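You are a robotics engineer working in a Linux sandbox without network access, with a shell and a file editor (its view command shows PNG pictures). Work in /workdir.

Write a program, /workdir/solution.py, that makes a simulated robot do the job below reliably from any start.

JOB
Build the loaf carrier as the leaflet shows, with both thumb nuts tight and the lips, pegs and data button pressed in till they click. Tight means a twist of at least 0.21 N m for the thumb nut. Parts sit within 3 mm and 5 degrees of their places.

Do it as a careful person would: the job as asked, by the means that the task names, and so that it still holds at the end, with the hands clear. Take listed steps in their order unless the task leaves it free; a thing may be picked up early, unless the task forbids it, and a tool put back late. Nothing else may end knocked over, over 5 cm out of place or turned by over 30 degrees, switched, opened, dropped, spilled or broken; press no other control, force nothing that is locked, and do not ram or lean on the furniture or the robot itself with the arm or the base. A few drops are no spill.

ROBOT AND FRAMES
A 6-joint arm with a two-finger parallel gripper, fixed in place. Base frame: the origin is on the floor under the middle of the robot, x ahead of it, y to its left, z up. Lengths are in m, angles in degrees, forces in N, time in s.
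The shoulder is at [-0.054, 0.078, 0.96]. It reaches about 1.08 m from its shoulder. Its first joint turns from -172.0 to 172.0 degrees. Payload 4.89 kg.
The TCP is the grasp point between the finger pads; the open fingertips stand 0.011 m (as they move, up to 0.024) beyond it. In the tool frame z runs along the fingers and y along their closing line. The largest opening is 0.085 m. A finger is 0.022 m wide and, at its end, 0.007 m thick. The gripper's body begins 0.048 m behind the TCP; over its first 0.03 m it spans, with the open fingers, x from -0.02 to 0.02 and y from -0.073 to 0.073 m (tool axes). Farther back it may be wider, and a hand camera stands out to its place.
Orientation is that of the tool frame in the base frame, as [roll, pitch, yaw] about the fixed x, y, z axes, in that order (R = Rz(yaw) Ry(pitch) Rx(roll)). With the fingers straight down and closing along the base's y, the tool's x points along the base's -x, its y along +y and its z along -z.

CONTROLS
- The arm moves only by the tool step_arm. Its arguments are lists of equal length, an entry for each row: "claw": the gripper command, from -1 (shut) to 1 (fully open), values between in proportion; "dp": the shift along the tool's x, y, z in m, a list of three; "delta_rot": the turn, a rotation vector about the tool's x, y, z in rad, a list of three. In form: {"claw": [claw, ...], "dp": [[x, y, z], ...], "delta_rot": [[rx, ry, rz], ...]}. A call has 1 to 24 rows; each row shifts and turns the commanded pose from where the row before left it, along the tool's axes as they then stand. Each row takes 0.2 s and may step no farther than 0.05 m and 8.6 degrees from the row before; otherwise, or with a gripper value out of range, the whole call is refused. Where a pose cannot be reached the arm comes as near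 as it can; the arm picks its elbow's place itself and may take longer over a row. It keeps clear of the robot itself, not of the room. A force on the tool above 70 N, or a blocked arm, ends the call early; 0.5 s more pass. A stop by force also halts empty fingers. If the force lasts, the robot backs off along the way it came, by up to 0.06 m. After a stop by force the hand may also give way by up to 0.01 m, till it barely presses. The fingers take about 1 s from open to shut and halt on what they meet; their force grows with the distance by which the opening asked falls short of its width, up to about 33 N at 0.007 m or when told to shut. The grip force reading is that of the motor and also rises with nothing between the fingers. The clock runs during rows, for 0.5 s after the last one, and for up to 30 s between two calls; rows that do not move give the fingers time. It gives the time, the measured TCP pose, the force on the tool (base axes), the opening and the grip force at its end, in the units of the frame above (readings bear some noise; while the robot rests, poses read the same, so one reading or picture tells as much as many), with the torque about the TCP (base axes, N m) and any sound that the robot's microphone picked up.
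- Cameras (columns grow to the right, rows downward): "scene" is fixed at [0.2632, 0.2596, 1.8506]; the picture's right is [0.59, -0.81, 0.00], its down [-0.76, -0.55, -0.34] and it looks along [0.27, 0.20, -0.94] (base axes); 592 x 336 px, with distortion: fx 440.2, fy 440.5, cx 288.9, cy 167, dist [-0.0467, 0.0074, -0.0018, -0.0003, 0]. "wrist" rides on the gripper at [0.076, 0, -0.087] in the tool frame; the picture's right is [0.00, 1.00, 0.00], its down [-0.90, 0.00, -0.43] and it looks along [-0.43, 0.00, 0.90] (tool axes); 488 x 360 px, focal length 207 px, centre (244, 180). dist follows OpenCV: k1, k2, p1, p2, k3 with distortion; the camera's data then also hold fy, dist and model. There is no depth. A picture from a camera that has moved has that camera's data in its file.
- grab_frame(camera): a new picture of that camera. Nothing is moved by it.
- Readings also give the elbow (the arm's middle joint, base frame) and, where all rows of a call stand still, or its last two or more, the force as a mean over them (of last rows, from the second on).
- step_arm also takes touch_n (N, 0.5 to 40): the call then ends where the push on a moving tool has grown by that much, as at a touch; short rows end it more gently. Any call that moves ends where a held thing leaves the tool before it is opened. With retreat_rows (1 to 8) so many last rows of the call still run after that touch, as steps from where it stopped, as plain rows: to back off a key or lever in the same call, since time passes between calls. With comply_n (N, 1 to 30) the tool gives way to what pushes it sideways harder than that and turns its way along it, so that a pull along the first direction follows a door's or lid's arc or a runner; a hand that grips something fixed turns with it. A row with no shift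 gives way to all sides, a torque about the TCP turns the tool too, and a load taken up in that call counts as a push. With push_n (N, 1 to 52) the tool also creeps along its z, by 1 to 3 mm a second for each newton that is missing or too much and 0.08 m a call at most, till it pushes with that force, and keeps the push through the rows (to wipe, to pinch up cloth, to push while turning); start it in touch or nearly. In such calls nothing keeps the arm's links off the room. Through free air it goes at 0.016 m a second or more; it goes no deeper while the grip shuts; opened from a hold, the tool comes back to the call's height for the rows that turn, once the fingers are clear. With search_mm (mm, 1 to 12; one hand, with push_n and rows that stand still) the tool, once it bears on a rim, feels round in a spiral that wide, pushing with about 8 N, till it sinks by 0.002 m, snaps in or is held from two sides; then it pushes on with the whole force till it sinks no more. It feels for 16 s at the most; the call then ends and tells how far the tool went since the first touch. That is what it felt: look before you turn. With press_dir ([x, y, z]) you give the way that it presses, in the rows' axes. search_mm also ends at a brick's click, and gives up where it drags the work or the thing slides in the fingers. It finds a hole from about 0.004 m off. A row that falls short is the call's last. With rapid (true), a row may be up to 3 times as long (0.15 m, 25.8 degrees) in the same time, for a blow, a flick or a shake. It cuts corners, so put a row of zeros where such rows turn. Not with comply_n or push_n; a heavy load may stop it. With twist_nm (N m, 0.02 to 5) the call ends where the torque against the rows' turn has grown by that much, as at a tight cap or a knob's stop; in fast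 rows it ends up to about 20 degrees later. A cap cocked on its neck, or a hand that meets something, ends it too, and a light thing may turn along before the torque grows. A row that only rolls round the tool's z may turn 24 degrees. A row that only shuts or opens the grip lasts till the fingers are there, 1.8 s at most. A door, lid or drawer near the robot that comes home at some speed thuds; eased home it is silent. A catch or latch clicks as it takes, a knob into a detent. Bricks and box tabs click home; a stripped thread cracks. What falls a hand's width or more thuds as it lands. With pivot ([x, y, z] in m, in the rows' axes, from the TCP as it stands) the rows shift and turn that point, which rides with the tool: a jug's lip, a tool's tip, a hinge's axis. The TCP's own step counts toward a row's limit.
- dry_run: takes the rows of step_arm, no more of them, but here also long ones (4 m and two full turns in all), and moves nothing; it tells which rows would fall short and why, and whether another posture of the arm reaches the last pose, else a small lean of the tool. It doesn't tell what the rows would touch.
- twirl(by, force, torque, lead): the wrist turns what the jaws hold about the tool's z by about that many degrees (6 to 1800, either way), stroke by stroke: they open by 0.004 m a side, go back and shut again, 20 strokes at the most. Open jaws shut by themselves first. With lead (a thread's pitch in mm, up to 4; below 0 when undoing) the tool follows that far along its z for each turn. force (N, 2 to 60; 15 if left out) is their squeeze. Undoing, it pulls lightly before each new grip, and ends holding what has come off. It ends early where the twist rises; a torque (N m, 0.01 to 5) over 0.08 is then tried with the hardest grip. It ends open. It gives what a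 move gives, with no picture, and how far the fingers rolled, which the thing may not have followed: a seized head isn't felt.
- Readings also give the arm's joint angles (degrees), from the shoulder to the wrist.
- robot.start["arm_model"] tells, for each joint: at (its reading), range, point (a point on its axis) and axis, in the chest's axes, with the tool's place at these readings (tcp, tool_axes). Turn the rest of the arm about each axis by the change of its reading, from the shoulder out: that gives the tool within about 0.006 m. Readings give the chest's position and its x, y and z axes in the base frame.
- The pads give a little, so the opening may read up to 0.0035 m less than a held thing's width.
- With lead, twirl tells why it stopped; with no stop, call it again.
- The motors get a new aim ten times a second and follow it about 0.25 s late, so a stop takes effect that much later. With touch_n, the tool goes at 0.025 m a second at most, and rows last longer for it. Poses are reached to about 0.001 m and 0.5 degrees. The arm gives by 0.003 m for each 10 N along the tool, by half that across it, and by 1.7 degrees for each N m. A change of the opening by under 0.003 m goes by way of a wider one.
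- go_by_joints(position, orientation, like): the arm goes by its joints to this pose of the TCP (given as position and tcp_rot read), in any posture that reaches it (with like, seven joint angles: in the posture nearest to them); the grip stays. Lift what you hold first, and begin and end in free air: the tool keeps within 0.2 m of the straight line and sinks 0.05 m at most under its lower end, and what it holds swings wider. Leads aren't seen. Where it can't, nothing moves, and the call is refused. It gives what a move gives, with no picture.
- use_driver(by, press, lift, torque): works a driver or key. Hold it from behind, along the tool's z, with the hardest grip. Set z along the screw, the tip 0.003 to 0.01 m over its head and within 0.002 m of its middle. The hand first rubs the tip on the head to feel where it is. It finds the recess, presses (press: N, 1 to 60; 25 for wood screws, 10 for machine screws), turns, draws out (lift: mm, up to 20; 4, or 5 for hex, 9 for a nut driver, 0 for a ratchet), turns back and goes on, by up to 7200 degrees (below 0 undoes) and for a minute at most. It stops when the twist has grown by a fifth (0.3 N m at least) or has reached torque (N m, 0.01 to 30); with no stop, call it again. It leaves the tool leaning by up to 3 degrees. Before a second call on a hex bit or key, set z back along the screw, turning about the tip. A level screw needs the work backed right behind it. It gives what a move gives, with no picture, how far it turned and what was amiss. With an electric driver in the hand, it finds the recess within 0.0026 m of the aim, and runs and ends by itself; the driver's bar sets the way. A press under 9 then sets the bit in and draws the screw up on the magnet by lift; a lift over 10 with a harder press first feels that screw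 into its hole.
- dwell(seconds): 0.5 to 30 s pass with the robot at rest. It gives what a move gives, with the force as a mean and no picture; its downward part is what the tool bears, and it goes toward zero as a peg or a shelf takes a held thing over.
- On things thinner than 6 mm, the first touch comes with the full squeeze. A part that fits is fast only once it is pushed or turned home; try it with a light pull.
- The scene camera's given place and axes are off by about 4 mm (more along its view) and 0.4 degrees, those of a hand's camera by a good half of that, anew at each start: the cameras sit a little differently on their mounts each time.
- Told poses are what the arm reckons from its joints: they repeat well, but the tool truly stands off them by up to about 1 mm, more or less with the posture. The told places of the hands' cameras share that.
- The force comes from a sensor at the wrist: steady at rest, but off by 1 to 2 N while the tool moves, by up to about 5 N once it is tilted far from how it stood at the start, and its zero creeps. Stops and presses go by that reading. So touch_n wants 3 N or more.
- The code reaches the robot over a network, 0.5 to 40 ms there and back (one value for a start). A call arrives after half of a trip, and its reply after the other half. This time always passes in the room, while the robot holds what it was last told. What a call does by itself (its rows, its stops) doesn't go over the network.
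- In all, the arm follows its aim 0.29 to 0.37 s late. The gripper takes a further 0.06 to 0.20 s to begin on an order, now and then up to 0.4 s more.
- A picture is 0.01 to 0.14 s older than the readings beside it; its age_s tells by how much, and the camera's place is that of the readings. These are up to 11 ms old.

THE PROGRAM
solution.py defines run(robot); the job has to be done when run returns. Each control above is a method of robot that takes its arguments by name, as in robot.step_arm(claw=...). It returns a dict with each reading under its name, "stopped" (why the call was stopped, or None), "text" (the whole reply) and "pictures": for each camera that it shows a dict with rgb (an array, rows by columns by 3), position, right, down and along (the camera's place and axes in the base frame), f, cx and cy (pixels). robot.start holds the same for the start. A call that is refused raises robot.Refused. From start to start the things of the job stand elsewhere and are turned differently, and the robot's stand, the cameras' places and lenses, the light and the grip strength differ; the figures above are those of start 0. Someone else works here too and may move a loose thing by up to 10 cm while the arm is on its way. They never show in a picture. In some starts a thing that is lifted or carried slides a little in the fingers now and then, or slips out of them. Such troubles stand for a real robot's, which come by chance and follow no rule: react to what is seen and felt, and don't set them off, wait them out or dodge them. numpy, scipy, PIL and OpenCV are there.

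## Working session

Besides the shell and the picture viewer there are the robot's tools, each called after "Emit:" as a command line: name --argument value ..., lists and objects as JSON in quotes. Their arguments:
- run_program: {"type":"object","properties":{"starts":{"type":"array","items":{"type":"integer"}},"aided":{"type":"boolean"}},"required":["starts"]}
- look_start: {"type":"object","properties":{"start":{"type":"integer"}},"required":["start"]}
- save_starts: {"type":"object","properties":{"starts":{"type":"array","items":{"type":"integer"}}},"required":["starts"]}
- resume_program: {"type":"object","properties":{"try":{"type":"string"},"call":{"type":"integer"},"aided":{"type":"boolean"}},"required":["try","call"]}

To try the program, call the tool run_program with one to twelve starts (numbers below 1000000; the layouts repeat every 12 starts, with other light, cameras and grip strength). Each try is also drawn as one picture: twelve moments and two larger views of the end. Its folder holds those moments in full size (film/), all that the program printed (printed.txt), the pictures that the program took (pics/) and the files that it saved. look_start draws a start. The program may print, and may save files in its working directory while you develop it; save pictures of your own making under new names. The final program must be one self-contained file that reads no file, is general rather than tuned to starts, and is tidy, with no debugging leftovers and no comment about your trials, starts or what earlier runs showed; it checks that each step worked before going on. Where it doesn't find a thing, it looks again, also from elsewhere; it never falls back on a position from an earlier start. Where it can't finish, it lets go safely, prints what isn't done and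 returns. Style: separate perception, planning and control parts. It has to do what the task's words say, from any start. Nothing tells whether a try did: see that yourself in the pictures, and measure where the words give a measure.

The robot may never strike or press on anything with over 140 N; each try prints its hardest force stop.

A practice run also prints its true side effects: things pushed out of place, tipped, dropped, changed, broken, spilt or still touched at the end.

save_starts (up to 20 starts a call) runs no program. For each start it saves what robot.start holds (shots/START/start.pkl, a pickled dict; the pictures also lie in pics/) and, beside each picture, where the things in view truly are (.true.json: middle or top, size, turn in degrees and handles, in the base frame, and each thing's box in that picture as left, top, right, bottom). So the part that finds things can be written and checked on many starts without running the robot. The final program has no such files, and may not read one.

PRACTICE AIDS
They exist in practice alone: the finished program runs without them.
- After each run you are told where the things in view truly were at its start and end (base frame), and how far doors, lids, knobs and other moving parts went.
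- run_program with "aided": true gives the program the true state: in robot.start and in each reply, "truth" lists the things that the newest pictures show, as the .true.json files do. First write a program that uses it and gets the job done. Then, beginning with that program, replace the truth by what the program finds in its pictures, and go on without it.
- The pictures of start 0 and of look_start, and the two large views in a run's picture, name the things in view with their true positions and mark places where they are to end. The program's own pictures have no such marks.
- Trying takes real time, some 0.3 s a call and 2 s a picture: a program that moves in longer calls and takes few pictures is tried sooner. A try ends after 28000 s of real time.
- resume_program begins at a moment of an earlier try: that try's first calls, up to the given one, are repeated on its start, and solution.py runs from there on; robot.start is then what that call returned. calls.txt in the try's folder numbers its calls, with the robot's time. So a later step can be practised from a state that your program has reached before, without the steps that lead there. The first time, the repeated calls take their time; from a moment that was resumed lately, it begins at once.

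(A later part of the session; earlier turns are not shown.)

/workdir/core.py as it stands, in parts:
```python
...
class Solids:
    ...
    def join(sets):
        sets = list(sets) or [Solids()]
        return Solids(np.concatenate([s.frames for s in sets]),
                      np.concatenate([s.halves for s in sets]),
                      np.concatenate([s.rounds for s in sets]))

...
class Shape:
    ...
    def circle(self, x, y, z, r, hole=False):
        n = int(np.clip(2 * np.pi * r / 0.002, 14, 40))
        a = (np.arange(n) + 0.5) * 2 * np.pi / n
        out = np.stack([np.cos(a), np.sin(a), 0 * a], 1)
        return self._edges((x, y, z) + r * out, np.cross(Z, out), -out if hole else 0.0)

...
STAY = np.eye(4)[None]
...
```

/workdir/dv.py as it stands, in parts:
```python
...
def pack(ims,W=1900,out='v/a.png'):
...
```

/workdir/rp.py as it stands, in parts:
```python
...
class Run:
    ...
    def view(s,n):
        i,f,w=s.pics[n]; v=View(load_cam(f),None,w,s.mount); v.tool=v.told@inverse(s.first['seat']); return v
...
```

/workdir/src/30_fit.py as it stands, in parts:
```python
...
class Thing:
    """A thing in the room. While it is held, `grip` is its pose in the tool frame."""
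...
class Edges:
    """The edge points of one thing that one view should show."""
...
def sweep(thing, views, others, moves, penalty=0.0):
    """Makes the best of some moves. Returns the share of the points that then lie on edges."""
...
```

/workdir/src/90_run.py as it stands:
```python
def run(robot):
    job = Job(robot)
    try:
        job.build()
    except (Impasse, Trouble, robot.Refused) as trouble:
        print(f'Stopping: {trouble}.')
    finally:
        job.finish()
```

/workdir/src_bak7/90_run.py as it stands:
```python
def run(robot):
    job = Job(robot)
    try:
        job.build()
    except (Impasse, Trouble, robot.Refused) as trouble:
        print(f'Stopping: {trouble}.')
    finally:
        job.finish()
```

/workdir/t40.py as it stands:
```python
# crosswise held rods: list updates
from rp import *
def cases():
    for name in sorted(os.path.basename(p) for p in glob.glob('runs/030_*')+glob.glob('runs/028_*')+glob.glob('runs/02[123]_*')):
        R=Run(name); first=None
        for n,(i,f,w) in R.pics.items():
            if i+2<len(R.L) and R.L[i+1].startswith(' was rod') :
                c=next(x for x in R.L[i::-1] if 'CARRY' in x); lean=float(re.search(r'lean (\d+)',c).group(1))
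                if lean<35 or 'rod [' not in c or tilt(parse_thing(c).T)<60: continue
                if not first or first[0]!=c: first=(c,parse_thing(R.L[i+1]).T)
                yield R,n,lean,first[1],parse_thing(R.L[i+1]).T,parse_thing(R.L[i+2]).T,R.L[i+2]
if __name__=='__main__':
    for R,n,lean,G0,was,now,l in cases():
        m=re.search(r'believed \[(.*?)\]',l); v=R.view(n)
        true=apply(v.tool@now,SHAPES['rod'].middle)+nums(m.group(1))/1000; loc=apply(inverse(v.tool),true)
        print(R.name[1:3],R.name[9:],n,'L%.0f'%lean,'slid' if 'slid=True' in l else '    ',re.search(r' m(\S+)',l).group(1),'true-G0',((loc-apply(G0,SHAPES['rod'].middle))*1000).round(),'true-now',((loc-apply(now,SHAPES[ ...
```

```bash
cd /workdir && cat > t41.py <<'EOF'
from t40 import *
want={('030_start141',697),('030_start141',731),('030_start141',699),('028_start118',626),('028_start118',630),('028_start114',509),('028_start112',375),('030_start132',706)}
ims=[]
for R,n,lean,G0,was,now,l in cases():
    if (R.name,n) in want:
        v=R.view(n); im=cv2.resize(v.rgb[20:300,164:324,::-1],None,fx=3,fy=3,interpolation=cv2.INTER_CUBIC)
        out=[]
        for G,c in((G0,(0,255,0)),(now,(0,0,255))):
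            t=Thing('rod',v.tool@G); t.grip=G; E=Edges(t,v,())
            for p in E.pixels[::2]: cv2.circle(im,tuple(((p-(164,20)+0.5)*3).astype(int)),1,c,-1)
            out.append('%.2f/%d'%(sweep(t,[v],(),STAY),len(E)))
        cv2.putText(im,'%s:%d %s'%(R.name[9:],n,' '.join(out)),(5,15),0,0.5,(0,255,255),1); ims.append(im)
pack(ims,W=1970)
EOF
python3 t41.py && sed -n 50,215p src/30_fit.py
```

```text
        self.size = np.array(self.rgb.shape[1::-1])
        self._slopes = self._hand = self.colours = None

    @property
    def camera(self):
        return self.told @ self.mount.error

    @property
    def eye(self):
        return self.camera[:3, 3]

    def project(self, points):
        """Pixel coordinates and depth."""
        q = apply(inverse(self.camera), points)
        depth = np.maximum(q[..., 2], 1e-3)
        return self.centre + self.f * q[..., :2] / depth[..., None], q[..., 2]

    def rays(self, pixels):
        xy = (np.asarray(pixels, float) - self.centre) / self.f
        return np.concatenate([xy, np.ones_like(xy[..., :1])], -1) @ self.camera[:3, :3].T

    def on_level(self, pixels, z):
        d = self.rays(pixels)
        return self.eye + d * ((z - self.eye[2]) / np.minimum(d[..., 2], -1e-3))[..., None]

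    def inside(self, pixels, depth, border=4):
        return (depth > 0.02) & ((pixels > border) & (pixels < self.size - 1 - border)).all(axis=-1)

    def hand(self, with_palm=True):
        """The hand's solids in the base frame."""
        return Solids.join([finger_solids(self.opening)] + [PALM] * with_palm).moved(self.tool)

    def hand_mask(self):
        """The pixels that the hand covers, with a rim."""
        if self._hand is None:
            self._hand = self.cover(self.hand().grown(0.002))
        return self._hand

    def cover(self, solids):
        """The pixels that some solids cover."""
        mask = np.zeros(self.rgb.shape[:2], np.uint8)
        a = np.arange(12) * np.pi / 6
        ring = np.stack([np.cos(a), np.sin(a)], 1)
        drum = np.array([(x, y, z) for x, y in ring for z in (-1, 1)])
        cube = np.array(list(itertools.product((-1, 1), repeat=3)))
        to_camera = inverse(self.camera)
        for T, half, is_round in zip(solids.frames, solids.halves, solids.rounds):
            q = apply(to_camera @ T, half * (drum if is_round else cube))
            front, behind = q[q[:, 2] > 0.01], q[q[:, 2] <= 0.01, None]
            if len(front):
                cut = front + (behind - front) * (front[:, 2:] - 0.01) / (front - behind)[..., 2:]
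                q = np.vstack([front, cut.reshape(-1, 3)])
                pixels = self.centre + self.f * q[:, :2] / q[:, 2:]
                cv2.fillConvexPoly(mask, cv2.convexHull(np.round(pixels * 4).astype(np.int32)), 1,
                                   shift=2)
        return mask > 0

    def slopes(self, pixels, normals):
        """The colour's slope across and along edges with the given normals."""
        if self._slopes is None:
            image = self.rgb.astype(np.float32)
            self._slopes = [ndimage.gaussian_filter(image, (0.8, 0.8, 0), order=order)
                            for order in ((0, 1, 0), (1, 0, 0))]
        gx, gy = (sample(g, pixels, cv2.INTER_CUBIC) for g in self._slopes)
        nx, ny = normals[..., :1], normals[..., 1:]
        return gx * nx + gy * ny, gy * nx - gx * ny


PIXEL_ORIGIN = 0.5


def sample(image, pixels, method=cv2.INTER_LINEAR):
    shape = pixels.shape[:-1]
    flat = pixels.reshape(-1, 2).astype(np.float32)
    count = len(flat)
    flat = np.concatenate([flat, np.zeros((-count % 256 or (0 if count else 256), 2), np.float32)])
    out = cv2.remap(image, flat.reshape(-1, 256, 2), None, method)
    return out.reshape((-1,) + image.shape[2:])[:count].reshape(shape + image.shape[2:])


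class Edges:
    """The edge points of one thing that one view should show."""

    def __init__(self, thing, view, others):
        self.thing, self.view = thing, view
        T, eye = thing.pose_in(view), view.eye
        local, tangents, inward = thing.shape.outline(apply(inverse(T), eye))
        points = apply(T, local)
        pixels, depth = view.project(points)
        keep = np.flatnonzero(view.inside(pixels, depth))
        if len(keep) and thing.shape is not PADS:
            nearer = points[keep] + 0.0012 * unit(eye - points[keep])
            blockers = [thing.solids(view).grown(-0.0002)]
            blockers += [o.solids(view).grown(0.0003) for o in others if o is not thing]
            blockers.append(view.hand(with_palm=thing.grip is None).grown(0.0012))
            keep = keep[~Solids.join(blockers).hide(eye, nearer)]
        points, pixels = points[keep], pixels[keep]
        along = view.project(points + 1e-4 * tangents[keep] @ T[:3, :3].T)[0] - pixels
        self.normals = unit(along)[:, ::-1] * (1, -1)
        into = view.project(points + 1e-4 * inward[keep] @ T[:3, :3].T)[0] - pixels
        self.dark_side = np.sign((into * self.normals).sum(axis=1)) * inward[keep].any(axis=1)
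        self.local, self.pixels = local[keep], pixels
        self.weight = self._distinctness(pixels)
        if thing.focus is not None:
            self.weight *= 3 / (1 + (np.maximum(thing.focus.distance(points), 0) / 0.035) ** 2)
        if thing.grip is not None and thing.shape is not PADS:
            self.weight *= 0.4 + 1.6 * self.normals[:, 1] ** 2      # a slide moves the cross edges

    def _distinctness(self, pixels):
        """Edges with a parallel one close beside them blur together and count little."""
        weight = np.ones(len(pixels))
        if len(pixels) > 1:
            i, j = cKDTree(pixels).query_pairs(5.0, output_type='ndarray').T
            across = np.abs(((pixels[i] - pixels[j]) * self.normals[i]).sum(axis=1))
            parallel = np.abs((self.normals[i] * self.normals[j]).sum(axis=1)) > 0.97
            close = parallel & (across > 0.5) & (across < 2.8)
            close &= (self.dark_side[i] == 0) | (self.dark_side[j] == 0)
            weight[i[close]] = weight[j[close]] = 0.15
        return weight

    def __len__(self):
        return len(self.local)

    def strength(self, pixels):
        """Edge strength at pixels (..., point, 2), zero where the edge runs another way."""
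        across, along = self.view.slopes(pixels, self.normals)
        size = np.sqrt((across ** 2).mean(axis=-1))
        wrong = self.dark_side * across.mean(axis=-1) > 0
        return np.where(wrong | (np.sqrt((along ** 2).mean(axis=-1)) > 0.9 * size), 0, size)

    def scores(self, poses):
        """For each pose of the thing, how many of the points lie on edges of the picture."""
        points = self.local @ poses[:, :3, :3].transpose(0, 2, 1) + poses[:, None, :3, 3]
        s = self.strength(self.view.project(points)[0])
        return (np.maximum(s - 0.8, 0) / (s + 2.5)) @ self.weight

    def match(self, radius):
        """Looks along each normal for the picture's edge."""
        pixels = self.view.project(apply(self.thing.pose_in(self.view), self.local))[0]
        steps = np.arange(-radius - 0.5, radius + 0.51, 0.5)
        s = self.strength(pixels + steps[:, None, None] * self.normals)
        peak = (s[1:-1] >= s[:-2]) & (s[1:-1] > s[2:]) & (s[1:-1] > 1.5)
        merit = peak * np.sqrt(s[1:-1]) * np.exp(-(steps[1:-1, None] / radius) ** 2)
        k, n = merit.argmax(axis=0) + 1, np.arange(len(self))
        a, b, c = s[k - 1, n], s[k, n], s[k + 1, n]
        offset = steps[k] + 0.25 * np.clip((a - c) / np.minimum(a - 2 * b + c, -1e-6), -1, 1)
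        self.target = pixels + offset[:, None] * self.normals
        self.found = merit.max(axis=0) > 0
        self.trust = self.found * self.weight * np.minimum(b / 8, 1) ** 2
        self.offset = offset

    def equations(self):
        """Residuals (pixels) and their slopes by the thing's pose and by the camera's."""
        view, T = self.view, self.thing.pose_in(self.view)
        points = apply(T, self.local)
        q = apply(inverse(view.camera), points)
        xy = q[:, :2] / q[:, 2:]
        residual = ((view.centre + view.f * xy - self.target) * self.normals).sum(axis=1)
        d = np.column_stack([self.normals, -(self.normals * xy).sum(axis=1)]) * view.f / q[:, 2:]
        d_local = d @ view.camera[:3, :3].T @ T[:3, :3]
        return (residual, np.hstack([d_local, np.cross(self.local, d_local)]),
                -np.hstack([d, np.cross(q, d)]))


def nudged(T, step):
    return T @ pose(step[:3], Rotation.from_rotvec(step[3:]).as_matrix())
```

View /workdir/v/a.png

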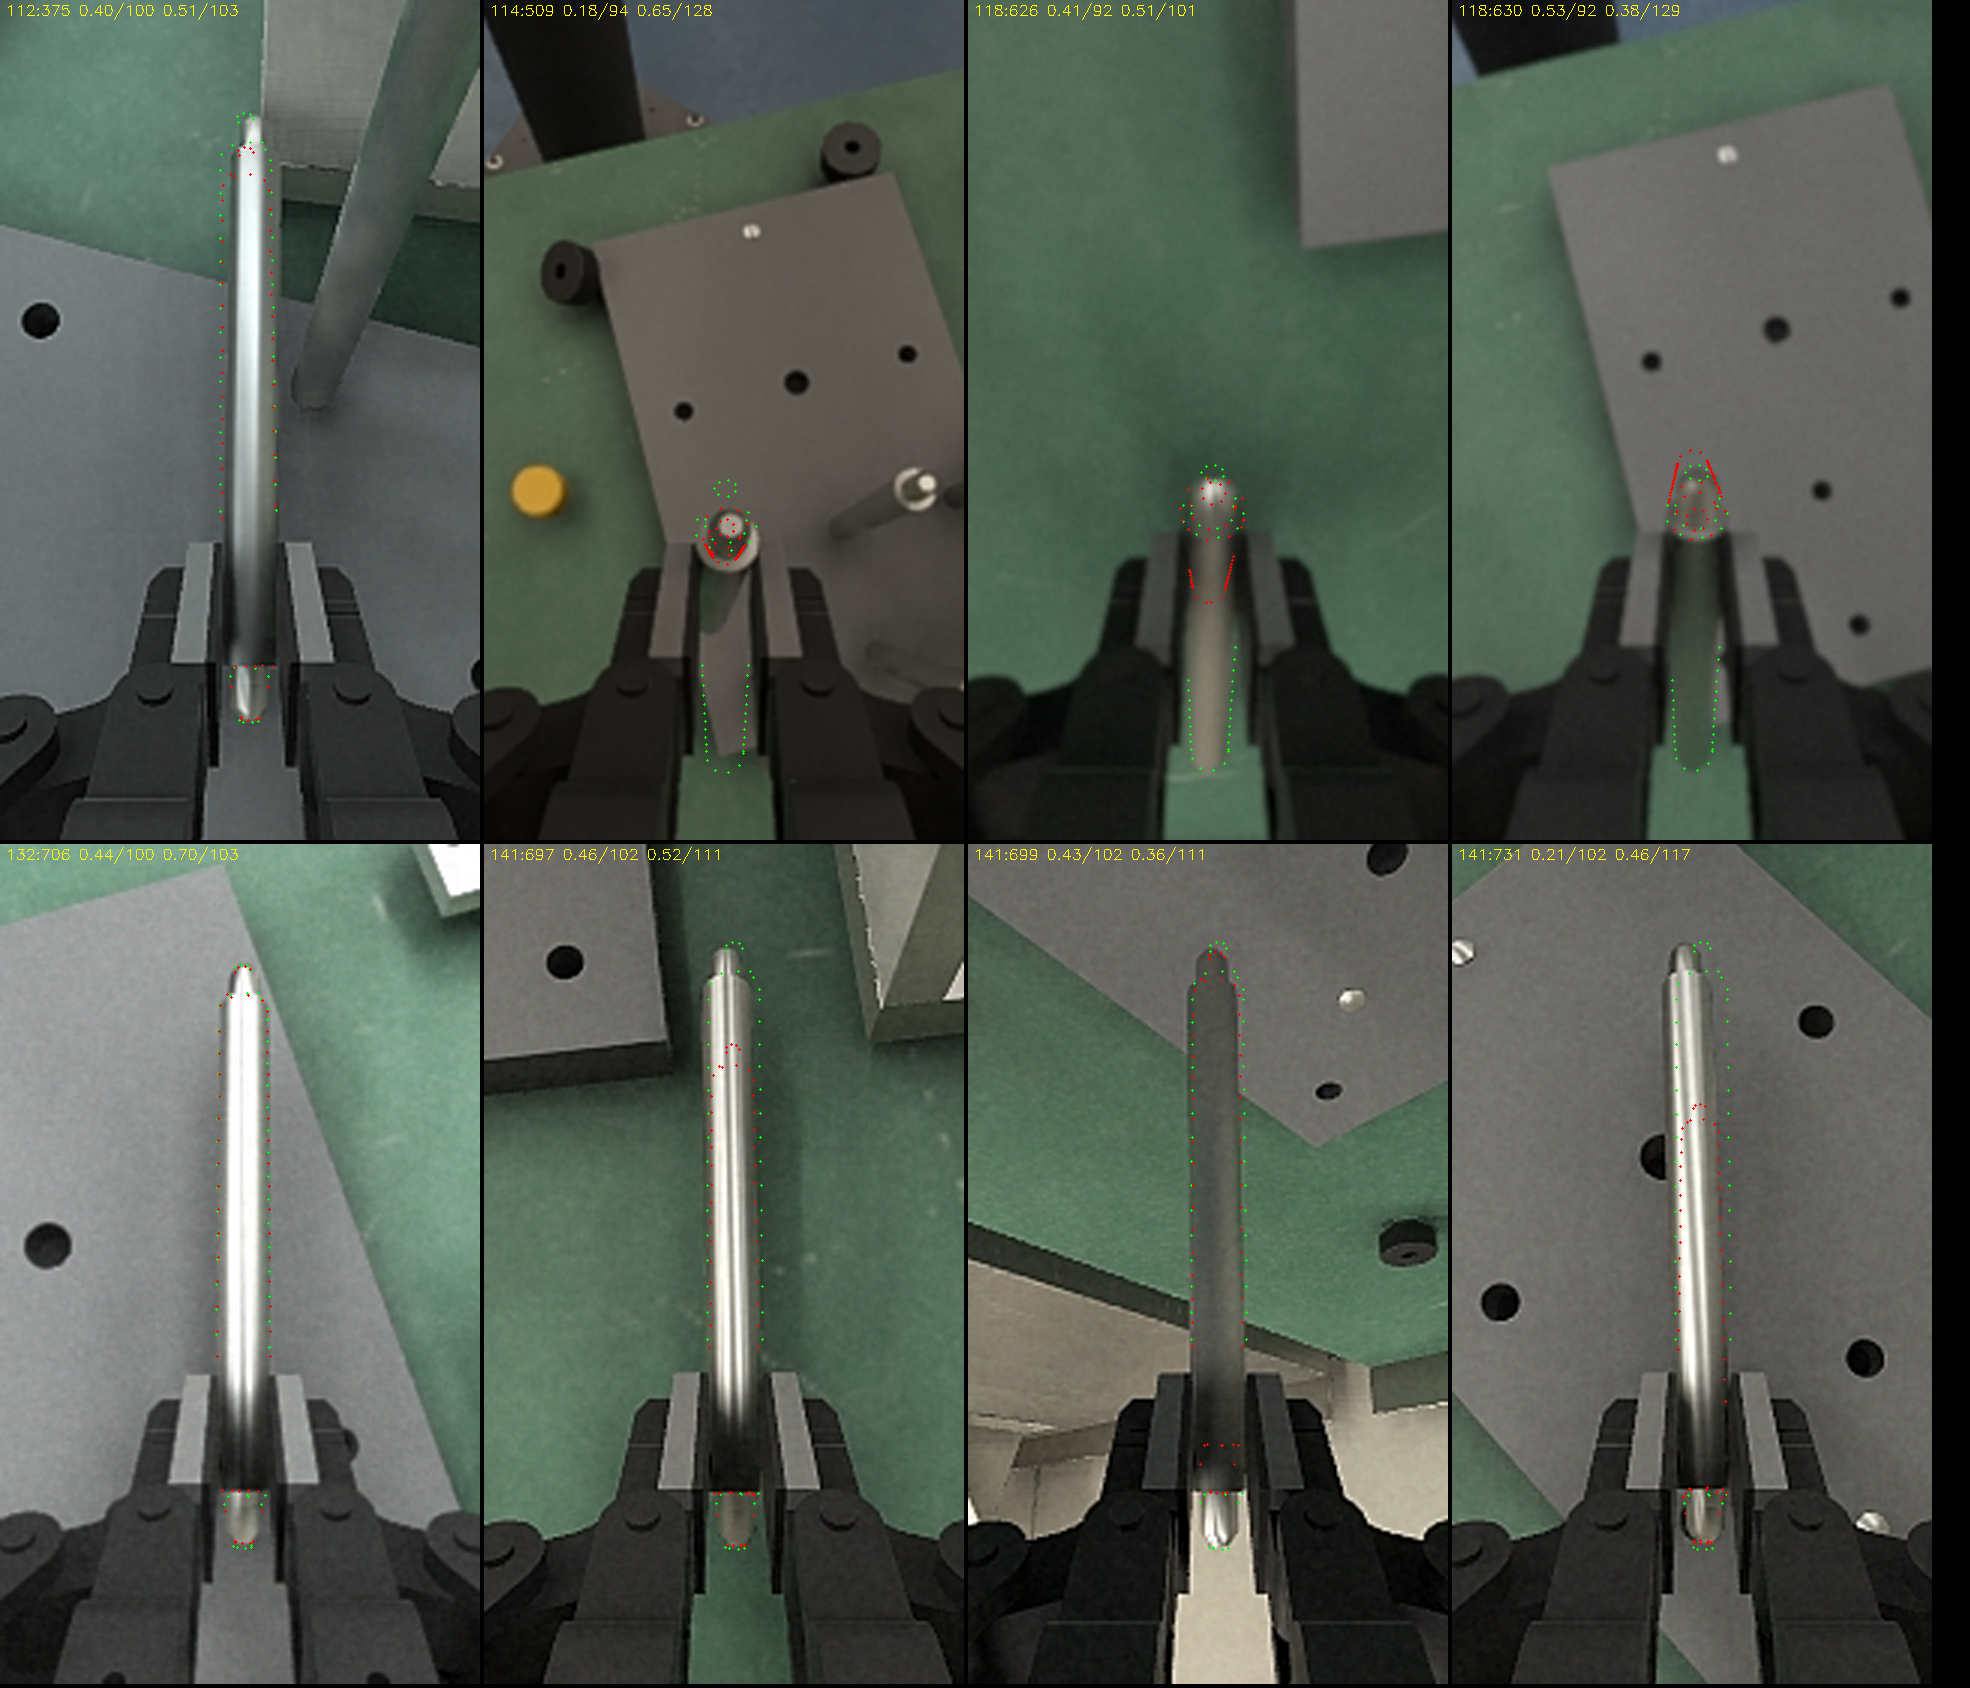

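```bash
cd /workdir; ls; wc -l src/*; cat build.sh; cat devrun.py
```

```text
ba.py
build.sh
build0.sh
core.py
dev.py
devrun.py
dims.py
ds.py
dv.py
e1.py
e2.py
e3.py
e4.py
e5.py
e6.py
ed.py
exp.py
fake.py
kin.py
lab.py
labbuild.sh
lg.sh
lib0.py
log.txt
m9.npy
mosaic.py
oracle.txt
pfit.py
pics
rect.py
rp.py
runs
seg.sh
shots
small.py
solution.py
src
src_bak1
src_bak2
src_bak3
src_bak4
src_bak5
src_bak6
src_bak7
start0
t1.py
t10.py
t11.py
t12.py
t13.py
t14.py
t15.py
t16.py
t17.py
t18.py
t19.py
t2.py
t20.py
t21.py
t22.py
t23.py
t24.py
t25.py
t26.py
t27.py
t28.py
t29.py
t3.py
t30.py
t31.py
t32.py
t33.py
t34.py
t35.py
t36.py
t37.py
t38.py
t39.py
t4.py
t40.py
t41.py
t5.py
t6.py
t7.py
t8.py
t9.py
v
x1.py
x2.py
x3.py
x4.py
x9.npy
    13 src/00_head.py
   276 src/10_geometry.py
   250 src/20_parts.py
   322 src/30_fit.py
   552 src/40_find.py
   297 src/45_scene.py
   236 src/50_reach.py
   307 src/60_grasps.py
   225 src/65_strategy.py
   116 src/70_arm.py
   446 src/75_hand.py
   252 src/80_job.py
     8 src/90_run.py
  3300 total
#!/bin/sh
cd /workdir
cat src/[0-8]*.py > core.py
cat src/[0-8]*.py ${1:-src/90_run.py} > solution.py
import time as _time, traceback as _tb, pickle as _pk, builtins as _bi, re as _re
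_LOG=open('log.txt','w'); _STATES={}; _COUNT=[0]; LIMIT=[1900,10]
class Enough(Exception): pass
def print(*a):
    line=' '.join(map(str,a)); _LOG.write(line+'\n'); _LOG.flush()
    if _re.match(r'Setback|Stopping|Not |The loaf|END|Trace',line): _bi.print(('#%d '%_R[0].n if _R else '')+line[-260:])
    if line.startswith('Setback'):
        _COUNT[0]+=1
        if _COUNT[0]>LIMIT[1]: _COUNT[0]=-99; raise Enough()
_R=[]
def dump(job):
    e=job.hand.eyes
    _STATES[_R[0].n]=dict(things=[(t.kind,t.T,t.place,t.fast) for t in job.scene.things],bench=job.scene.bench,mount=e.mount.error,palette=e.palette.bench,seat=e.seat)
    _pk.dump(_STATES,open('states.pkl','wb'))
np.set_printoptions(suppress=True, linewidth=220)
class Logged:
    def __init__(s, r): s.r, s.start, s.Refused, s.n, s.truth, s.t = r, r.start, r.Refused, 0, r.start.get('truth'), 0
    def __getattr__(s, name):
        def call(**k):
            r = getattr(s.r, name)(**k); s.n += 1
            if r.get('truth') and name == 'grab_frame': s.truth = r['truth']
            if name == 'grab_frame': print('  #%d pic' % s.n); return r
            s.t = r['t']
            opt = ' '.join('%s=%s' % (a, round(b, 3)) for a, b in k.items() if a not in ('claw', 'dp', 'delta_rot', 'press_dir'))
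            st = (r['stopped'] or '').replace("the force on the tool changed by as much as was asked; the commanded pose now lies on the row's line, as far along as the tool got", 'touch')
            ex = ' '.join('%s=%s' % (a, r[a]) for a in ('heard', 'fingers rolled', 'strokes') if a in r)
            if 'out of reach' in r['text']: ex += ' ' + [l for l in r['text'].split('\n') if 'out of reach' in l][0][:200]
            print('  #%d t%.0f %s%s %s %s %s F%s T%s w%.1f %s %s' % (s.n, r['t'], name[:5], len(k.get('dp', '')), opt, (np.array(r['position']) * 1000).round(1), r['tcp_rot'], r['force'], r['torque'], r['width'] * 1000, st, ex))
            return r
        return call
def _show(t):
    T = t.T if t.grip is None else t.grip
    import warnings; warnings.simplefilter('ignore')
    return '%s%s %s %s m%.2f' % (t.kind, '' if t.grip is None else '(hand)', (T[:3, 3] * 1000).round(1), Rotation.from_matrix(T[:3, :3]).as_euler('xyz', True).round(1), t.match)
def _truth(R, t):
    if not R.truth: return ''
    name = {'nut': 'thumb nut'}.get(t.kind, t.kind)
    L = [e for e in (R.truth['things'] if isinstance(R.truth, dict) else R.truth) if name in e.get('name', '') and 'centre' in e]
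    if not L: return ' TRUE none'
    mid = t.middle if t.kind != 'floor' else apply(t.T, (0, 0, 0.0625))
    key = lambda e: np.array(e['centre'])
    e = min(L, key=lambda e: np.linalg.norm(key(e) - mid))
    return ' TRUE-believed %s yaw %s tilt %s' % (((key(e) - mid) * 1000).round(1), e.get('yaw'), e.get('tilt'))
def _patch(cls, name, before=None, after=None):
    f = getattr(cls, name)
    def g(self, *a, **k):
        if before: print(before(self, *a, **k))
        t0 = _time.process_time(); r = f(self, *a, **k); dt = _time.process_time() - t0
        if after: print(after(r, self, *a, **k) + (' (%.1fs)' % dt if dt > 1.5 else ''))
        return r
    setattr(cls, name, g)
def instrument(R):
    _patch(Eyes, 'track', None, lambda r, e, t, *a: ' track ' + _show(t) + _truth(R, t))
    _patch(Eyes, 'track_floor', None, lambda r, e, *a, **k: ' floor %.2f %s' % (-1 if r is None else r, _show(e.scene.floor)) + _truth(R, e.scene.floor))
    def ih(r, g, v):
        t = g.thing; t.T = t.pose_in(v); return ' hand slid=%s %s' % (r, _show(t)) + _truth(R, t)
    _patch(Grip, 'update', lambda g, v: ' was ' + _show(g.thing), ih)
    _patch(Eyes, 'height', None, lambda r, e, t, v: ' height %s %s' % (None if r is None else round(r * 1000, 1), _show(t)) + _truth(R, t))
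    _patch(Eyes, 'reconsider', None, lambda r, e, t, v: ' reconsidered %s %s' % (t in e.scene.things, _show(t)) + _truth(R, t))
    _patch(Eyes, 'find_missing', None, lambda r, e, *a: ' found ' + ' | '.join(map(_show, r)))
    _patch(Eyes, 'calibrate', None, lambda r, e, v: ' mount %s' % (difference(np.eye(4), e.mount.error) * 1000).round(1))
    _patch(Hand, 'carry', lambda h, m: '== t%.0f #%d CARRY %s -> %s cost %.1f lean %.0f open %.0f' % (R.t, R.n, _show(m.thing), m.site.base.kind if m.site.base else 'bench', m.cost, m.hold.lean, m.pick.opening * 1000))
    for n in ('press', 'tighten'): _patch(Hand, n, lambda h, t, n=n: '== t%.0f #%d %s %s' % (R.t, R.n, n.upper(), _show(t)))
    _patch(Hand, 'rake', lambda h, s: '== t%.0f #%d RAKE %s by %s force %d' % (R.t, R.n, _show(s.thing), (s.shift * 1000).round(), s.force))
    _patch(Fitter, 'rock', None, lambda r, f, *a: ' rocked %.1f' % (f.height * 1000))
    _patch(Hand, 'pull_floor', lambda h, d: '== t%.0f #%d PULL %s' % (R.t, R.n, (d.shift * 1000).round()))
    _patch(Scout, 'review', lambda h, p: '== t%.0f #%d REVIEW %s' % (R.t, R.n, (np.array(p) * 1000).round()))
    for n in ('search', 'inspect_carrier', 'locate_floor'): _patch(Scout, n, lambda h, *a, n=n: '== t%.0f #%d %s' % (R.t, R.n, n.upper()))
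    _patch(Fitter, 'lower', None, lambda r, f, *a: ' left %.1f' % (f.height * 1000))
    _patch(Arm, 'search', lambda a: ' SEARCH-MM')
    _patch(Fitter, 'roll_on', None, lambda r, f, *a: ' rolled %.1f' % (f.height * 1000))
    _patch(Fitter, 'line_up', None, lambda r, f, T: ' lined %s %.2f' % (((T - f.arm.tool)[:3, 3] * 1000).round(1), gap(T, f.arm.tool)[1]))
def run(robot):
    main(robot, lambda job: job.build())
def main(robot, what):
    R = Logged(robot); _R.append(R); instrument(R)
    job = Job(R)
    adv = Job.advance
    def advance(j, kind):
        if R.t > LIMIT[0]: raise Enough()
        dump(j); return adv(j, kind)
    Job.advance = advance
    try:
        what(job)
    except Enough:
        print('Stopping: dev limit')
    except (Impasse, Trouble, robot.Refused) as trouble:
        print(f'Stopping: {trouble}.')
    except Exception:
        print(_tb.format_exc())
    job.finish()
    print('END t%.0f calls %d' % (R.t, R.n))
```

```bash
cd /workdir; cat src/45_scene.py
```

```text
# ======================================================================
# Perception, part 3: keeping track of the scene
# ======================================================================

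class Scene:
    """What is believed to stand where."""

    def __init__(self, things=(), bench=None):
        self.things, self.bench = list(things), bench
        self.phantoms = []          # parts that were believed in, but were not there

    def loose(self, *kinds):
        return [t for t in self.things if t.kind in kinds and t.place is None]

    def mounted(self, *kinds):
        return [t for t in self.things if t.place is not None and t.kind in (kinds or PLACES)]

    def one(self, kind):
        return next(iter(self.loose(kind)), None)

    @property
    def floor(self):
        return self.one('floor')

    def missing(self, kind):
        return len(PLACES[kind]) - len(self.loose(kind)) - len(self.mounted(kind))

    def strike_off(self, thing):
        self.things.remove(thing)
        self.phantoms.append(thing)

    def is_phantom(self, thing):
        return thing.match < FINE_MATCH + 0.05 and any(
            t.kind == thing.kind and t.solids().distance([thing.middle])[0] < 0.004 for t in self.phantoms)

    def free_places(self, kind):
        taken = [t.place for t in self.mounted(kind)]
        return [pose(p) for p in PLACES[kind] if not any(np.allclose(pose(p), T) for T in taken)]

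    def free_slots(self, kind):
        """The rack that has slots for a kind of part, and those of them that are empty."""
        for name, slots in SLOTS.items():
            rack, poses = self.one(name), [pose(p) for k, p in slots if k == kind]
            if rack and poses:
                standing = [t.p for t in self.loose(kind) if t.grip is None]
                return rack, [T for T in poses if all(np.linalg.norm((rack.T @ T)[:3, 3] - p) > 0.01
                                                      for p in standing)]
        return None, []

    def mount(self, thing, place, fast=False):
        thing.place, thing.T = pose(place[:3, 3]), self.floor.T @ pose(place[:3, 3])
        thing.fast = fast or thing.kind not in SNAPS + ('nut',)

    def set_floor(self, T):
        self.floor.T = T
        for thing in self.mounted():
            thing.T = T @ thing.place

    def assembly(self):
        """The floor with all that is fast on it as one thing, and the other things."""
        shape, fast = Shape().add(SHAPES['floor'], np.eye(4)), [t for t in self.mounted() if t.fast]
        for thing in fast:
            shape.add(thing.shape, thing.place)
        return (Thing('floor', self.floor.T, shape),
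                [t for t in self.things if t is not self.floor and t not in fast])


FIXTURES = ('floor', 'rail', 'rod rack', 'plate rack', 'leaflet')
WORKSPACE = ((0.1, -1.1), (1.3, 1.2))
FLOOR_MATCH = 0.3
SEATED = 0.002
SLIDE_MARGIN = 0.035    # how much better a view has to agree with a slide than with none
PINCH = np.array([0, 0, 0.012])     # where the pads bear, in the tool frame


def unlikeliness(offsets, *sigmas):
    """A sweep's penalty for offsets that are large beside the expected ones."""
    return 0.3 * ((offsets / sigmas) ** 2).sum(axis=1)


class Eyes:
    """Takes pictures with the hand's camera and keeps the scene up to date with them."""

    def __init__(self, robot, arm, scene):
        self.robot, self.arm, self.scene, self.mount = robot, arm, scene, Mount()
        first = View(robot.start['pictures']['wrist'], arm.tool, arm.opening, self.mount)
        self.seat = inverse(arm.tool) @ first.told
        self.palette = None

    def look(self):
        picture = self.robot.grab_frame(camera='wrist')['pictures']['wrist']
        view = View(picture, None, self.arm.opening, self.mount)
        view.tool = view.told @ inverse(self.seat)
        for thing in self.scene.things:
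            thing.T = thing.pose_in(view)
        return view

    # ---- finding --------------------------------------------------------

    def find_fixtures(self, views):
        """Finds the bench and the large things on it. Returns the kinds that are still missing."""
        scene, self.palette = self.scene, Palette(views)
        finder = Finder(self.palette, views, scene.things)
        scene.bench = finder.overview(*WORKSPACE, 0.004).bench()
        for kind in FIXTURES:
            T = None if scene.one(kind) else finder.fixture(
                kind, stocked(kind), finder.overview(*WORKSPACE, 0.004), scene.bench)
            if T is not None:
                scene.things += [Thing(kind, T)] + [Thing('rest', T)] * (kind == 'rail')
                scene.things += [Thing(part, T @ pose(p)) for part, p in STOCK.get(kind, ())]
        return [kind for kind in FIXTURES if not scene.one(kind)]

    def calibrate(self, views):
        """Fits the camera's seat to the open pads and the large things, then the others one by one."""
        pads = Thing('pads', views[0].tool, PADS)
        pads.grip = np.eye(4)
        offsets = grid((0.005, 0.0005), (0.005, 0.0005), (0.011, 0.001), *[(0, 1)] * 3)
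        offsets[:, :3] = offsets[:, :3] @ self.seat[:3, :3].T
        sweep(pads, views[::3], (), motions(offsets, PINCH))
        self.mount.error = inverse(pads.grip @ self.seat) @ self.seat @ self.mount.error
        pads.grip = np.eye(4)
        large = self.scene.loose('floor', 'rod rack', 'plate rack', 'end plate')
        priors = {t: on_bench(t, rise=0.00005, tilt=0.01) for t in large}
        fit({pads: freedom(0, 0), **priors}, views, self.scene.things, (5, 3, 2, 2, 1.5, 1.5), self.mount)
        for thing in self.scene.things:
            if thing not in large:
                self.track(thing, nearest_views(views, thing.middle, 6), 0.006)

    def find_missing(self, views, least=POOR_MATCH):
        """Adds as many of the missing parts as the views show, and returns them."""
        scene, known = self.scene, len(self.scene.things)
        finder = Finder(self.palette, views, scene.things)
        for kind in PLACES:
            self._find_standing(kind, views)
            if scene.missing(kind):
                found = finder.parts(kind, scene.missing(kind), scene.bench)
                found = [t for t in found if t.match > least and not scene.is_phantom(t)]
                for thing in found[:scene.missing(kind)]:
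                    thing.T = topped(thing, Z)
                    scene.things.append(thing)
        return scene.things[known:]

    def _find_standing(self, kind, views):
        """Adds missing parts that stand in a rack or in a free place of the carrier."""
        scene = self.scene
        rack, slots = scene.free_slots(kind)
        places = [(rack, T) for T in slots]
        if all(not scene.free_places(k) for k in itertools.takewhile(lambda k: k != kind, PLACES)):
            places += [(scene.floor, T) for T in scene.free_places(kind)]
        for base, T in places:
            thing = Thing(kind, base.T @ T)
            near = nearest_views(views, thing.middle, 4)
            height = self.height(thing, near) if scene.missing(kind) and near else None
            if height is not None and thing.match > GOOD_MATCH:
                scene.things.append(thing)
                if base is scene.floor:
                    scene.mount(thing, T)
                    thing.fast &= height < SEATED

    def reconsider(self, thing, views):
        """Checks a part against some views. It is found anew if it has moved a little,
        and struck off if it is not there."""
        scene, near = self.scene, nearest_views(views, thing.middle, 4)
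        if not near:
            return
        if thing.place is not None:
            height = self.height(thing, near)
            if height is None:
                scene.things.remove(thing)
            elif height > SEATED:
                thing.fast = False
        elif self.track(thing, near) < FINE_MATCH + 0.05 or thing.kind in STUBBY:
            scene.things.remove(thing)
            found = Finder(self.palette, views, scene.things).part_at(thing.kind, thing.middle[:2])
            if found and found.match > thing.match + 0.03 and not scene.is_phantom(found):
                if np.linalg.norm(found.middle - thing.middle) > 0.008:
                    thing.failed = set()
                thing.T, thing.match = topped(found, thing.T[:3, 2]), found.match
            if thing.match > POOR_MATCH:
                scene.things.append(thing)
            else:
                scene.phantoms.append(thing)

    def find_floor(self, views):
        """Finds the floor anew after it has been moved far. Tells whether it was found."""
        whole, others = self.scene.assembly()
        finder = Finder(self.palette, views, others)
        T = finder.fixture('floor', whole.shape, finder.overview(*WORKSPACE, 0.004), self.scene.bench)
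        if T is not None:
            self.scene.set_floor(T)
        return T is not None

    # ---- tracking -------------------------------------------------------

    def shows(self, view, thing):
        """Tells whether a fair part of a thing is in view."""
        others = Solids.join(t.solids() for t in self.scene.things if t is not thing)
        return np.mean(self.palette.at(view, apply(thing.T, thing.shape.skin), others) != UNKNOWN) > 0.3

    def track(self, thing, views, reach=0.004):
        """Corrects the pose of a thing that should be about where it is believed to be."""
        if not views:
            return 0.0
        size = np.linalg.norm(np.ptp(apply(thing.T, thing.shape.skin)[:, :2], axis=0))
        spin = 0 if thing.kind in ROUND and tilt(thing.T) < 8 else min(np.degrees(reach / size), 6)
        offsets = slid(reach, reach / 5, spin=spin)
        sweep(thing, views, self.scene.things, motions(offsets, thing.middle),
              unlikeliness(offsets, reach / 3, reach / 3, 1, 1, 1, spin + 0.01))
        fit({thing: on_bench(thing, reach / 4, spin / 2, 0.0001, 0.02)}, views, self.scene.things,
            (1.5, 1.2))
        thing.match = self.palette.likeness(thing, views, self.scene.things)
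        return thing.match

    def track_floor(self, views, reach=0.003, spin=0.15, focus=None):
        """Corrects the floor's pose. Returns the share of its edges that were found, or None
        if it should not be in view at all."""
        whole, others = self.scene.assembly()
        whole.focus = focus
        if scores(whole, views, others, STAY)[1] < 10:
            return None
        offsets = slid(reach, min(reach / 4, 0.0015), spin=spin * (spin > 0.3))
        sweep(whole, views, others, motions(offsets, whole.p),
              unlikeliness(offsets, reach / 3, reach / 3, 1, 1, 1, spin))
        fit({whole: on_bench(whole, reach / 2, spin, 0.00003, 0.003)}, views, others,
            (2.5, 1.5, 1.2) if reach > 0.005 else (1.5, 1.2))
        match = sweep(whole, views, others, STAY)
        if match > FLOOR_MATCH:
            self.scene.set_floor(whole.T)
        return match

    def height(self, thing, views):
        """How far a part stands above its pose, up to its entry; None if it is not there."""
        probe, others = Thing(thing.kind, thing.T), [t for t in self.scene.things if t is not thing]
        offsets = grid((0.0008, 0.0008), (0.0008, 0.0008), (0.018, 0.0006), *[(0, 1)] * 3)
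        offsets = offsets[(offsets[:, 2] > -0.002) & (offsets[:, 2] < ENTRY[thing.kind] + 0.001)]
        sweep(probe, views, others, motions(offsets, probe.p),
              unlikeliness(offsets, 0.0004, 0.0004, 0.01, 1, 1, 1))
        thing.match = self.palette.likeness(probe, views, others)
        return probe.p[2] - thing.p[2] if thing.match > POOR_MATCH else None


class Grip:
    """Follows the pose of a held part in the fingers. The pads centre and square the part,
    so it can only shift and turn in the plane between them."""

    def __init__(self, thing, others):
        self.thing, self.others, self.start, self.views = thing, others, thing.grip, []
        self.touched = False        # whether it has been pushed against something since the last view

    def update(self, view):
        """Takes in a new view. Tells whether the part has slid since the one before."""
        thing = self.thing
        near = grid((0.002, 0.0004), (0, 1), (0.0008, 0.0004), (0, 1), (0.3, 0.3), (0, 1))
        stay, merit = self._best(view, near, unlikeliness(near, 0.006, 1, 0.004, 1, 2, 1))
        slide, rival = self._best(view, *self._slides([v.tool for v in self.views[-1:] + [view]]))
        has_slid = rival > merit + SLIDE_MARGIN
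        if has_slid or not self.views:
            self.start, self.views = (slide if has_slid else stay) @ thing.grip, []
        self.views, self.touched = self.views[-2:] + [view], False
        thing.grip = self.start
        prior = freedom((0.0005, 0.0002, 0.0005), (0.1, 0.5 if has_slid else 0.1, 0.2),
                        axes=thing.grip[:3, :3].T, pivot=apply(inverse(thing.grip), PINCH))
        fit({thing: prior}, self.views, self.others, (1.5, 1.2))
        if has_slid:
            self.start = thing.grip
        thing.match = sweep(thing, [view], self.others, STAY)
        return has_slid

    def _best(self, view, offsets, costs):
        """The best move in the fingers near one of some offsets, and its merit."""
        def merits():
            total, count = scores(self.thing, [view], self.others, motions(offsets, PINCH))
            return total / count - costs

        best = np.argsort(-merits())[:60]
        fine = grid((0.00025, 0.00025), (0, 1), (0.00025, 0.00025), (0, 1), (0.2, 0.2), (0, 1))
        offsets = (offsets[best, None] + fine).reshape(-1, 6)
        costs = (costs[best, None] + unlikeliness(fine, 0.006, 1, 0.006, 1, 5, 1)).ravel()
        merit = merits()
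        return motions(offsets[[merit.argmax()]], PINCH)[0], merit.max()

    def _slides(self, tools):
        """The ways in which the part may have slid between some tool poses, and their costs.
        Its weight draws it down and turns it; a push may also drive it up."""
        downs = np.array([unit(-T[2, :3] * (1, 0, 1)) for T in tools])
        arm = apply(self.thing.grip, self.thing.shape.middle) - PINCH
        swing = min(0.4 + 300 * np.abs(np.cross(downs, arm)[:, 1]).max() + 6 * self.touched, 10)
        stray = 0.001 + 0.002 * np.linalg.norm(downs[0] - downs[-1])
        offsets = grid((2.5 * stray, 0.0007), (0, 1), (0.024, 0.0007), (0, 1),
                       (3 * swing, min(swing / 2, 0.7)), (0, 1))
        offsets = offsets[offsets[:, 2] > (-0.014 if self.touched else -0.001)]
        cost = unlikeliness(offsets, 8 * stray, 1, 0.1, 1, 8 * swing, 1)
        down = unit(downs.sum(axis=0))
        offsets[:, :3] = offsets[:, :3] @ [np.cross(Y, down), Y, down]
        return offsets, cost
```

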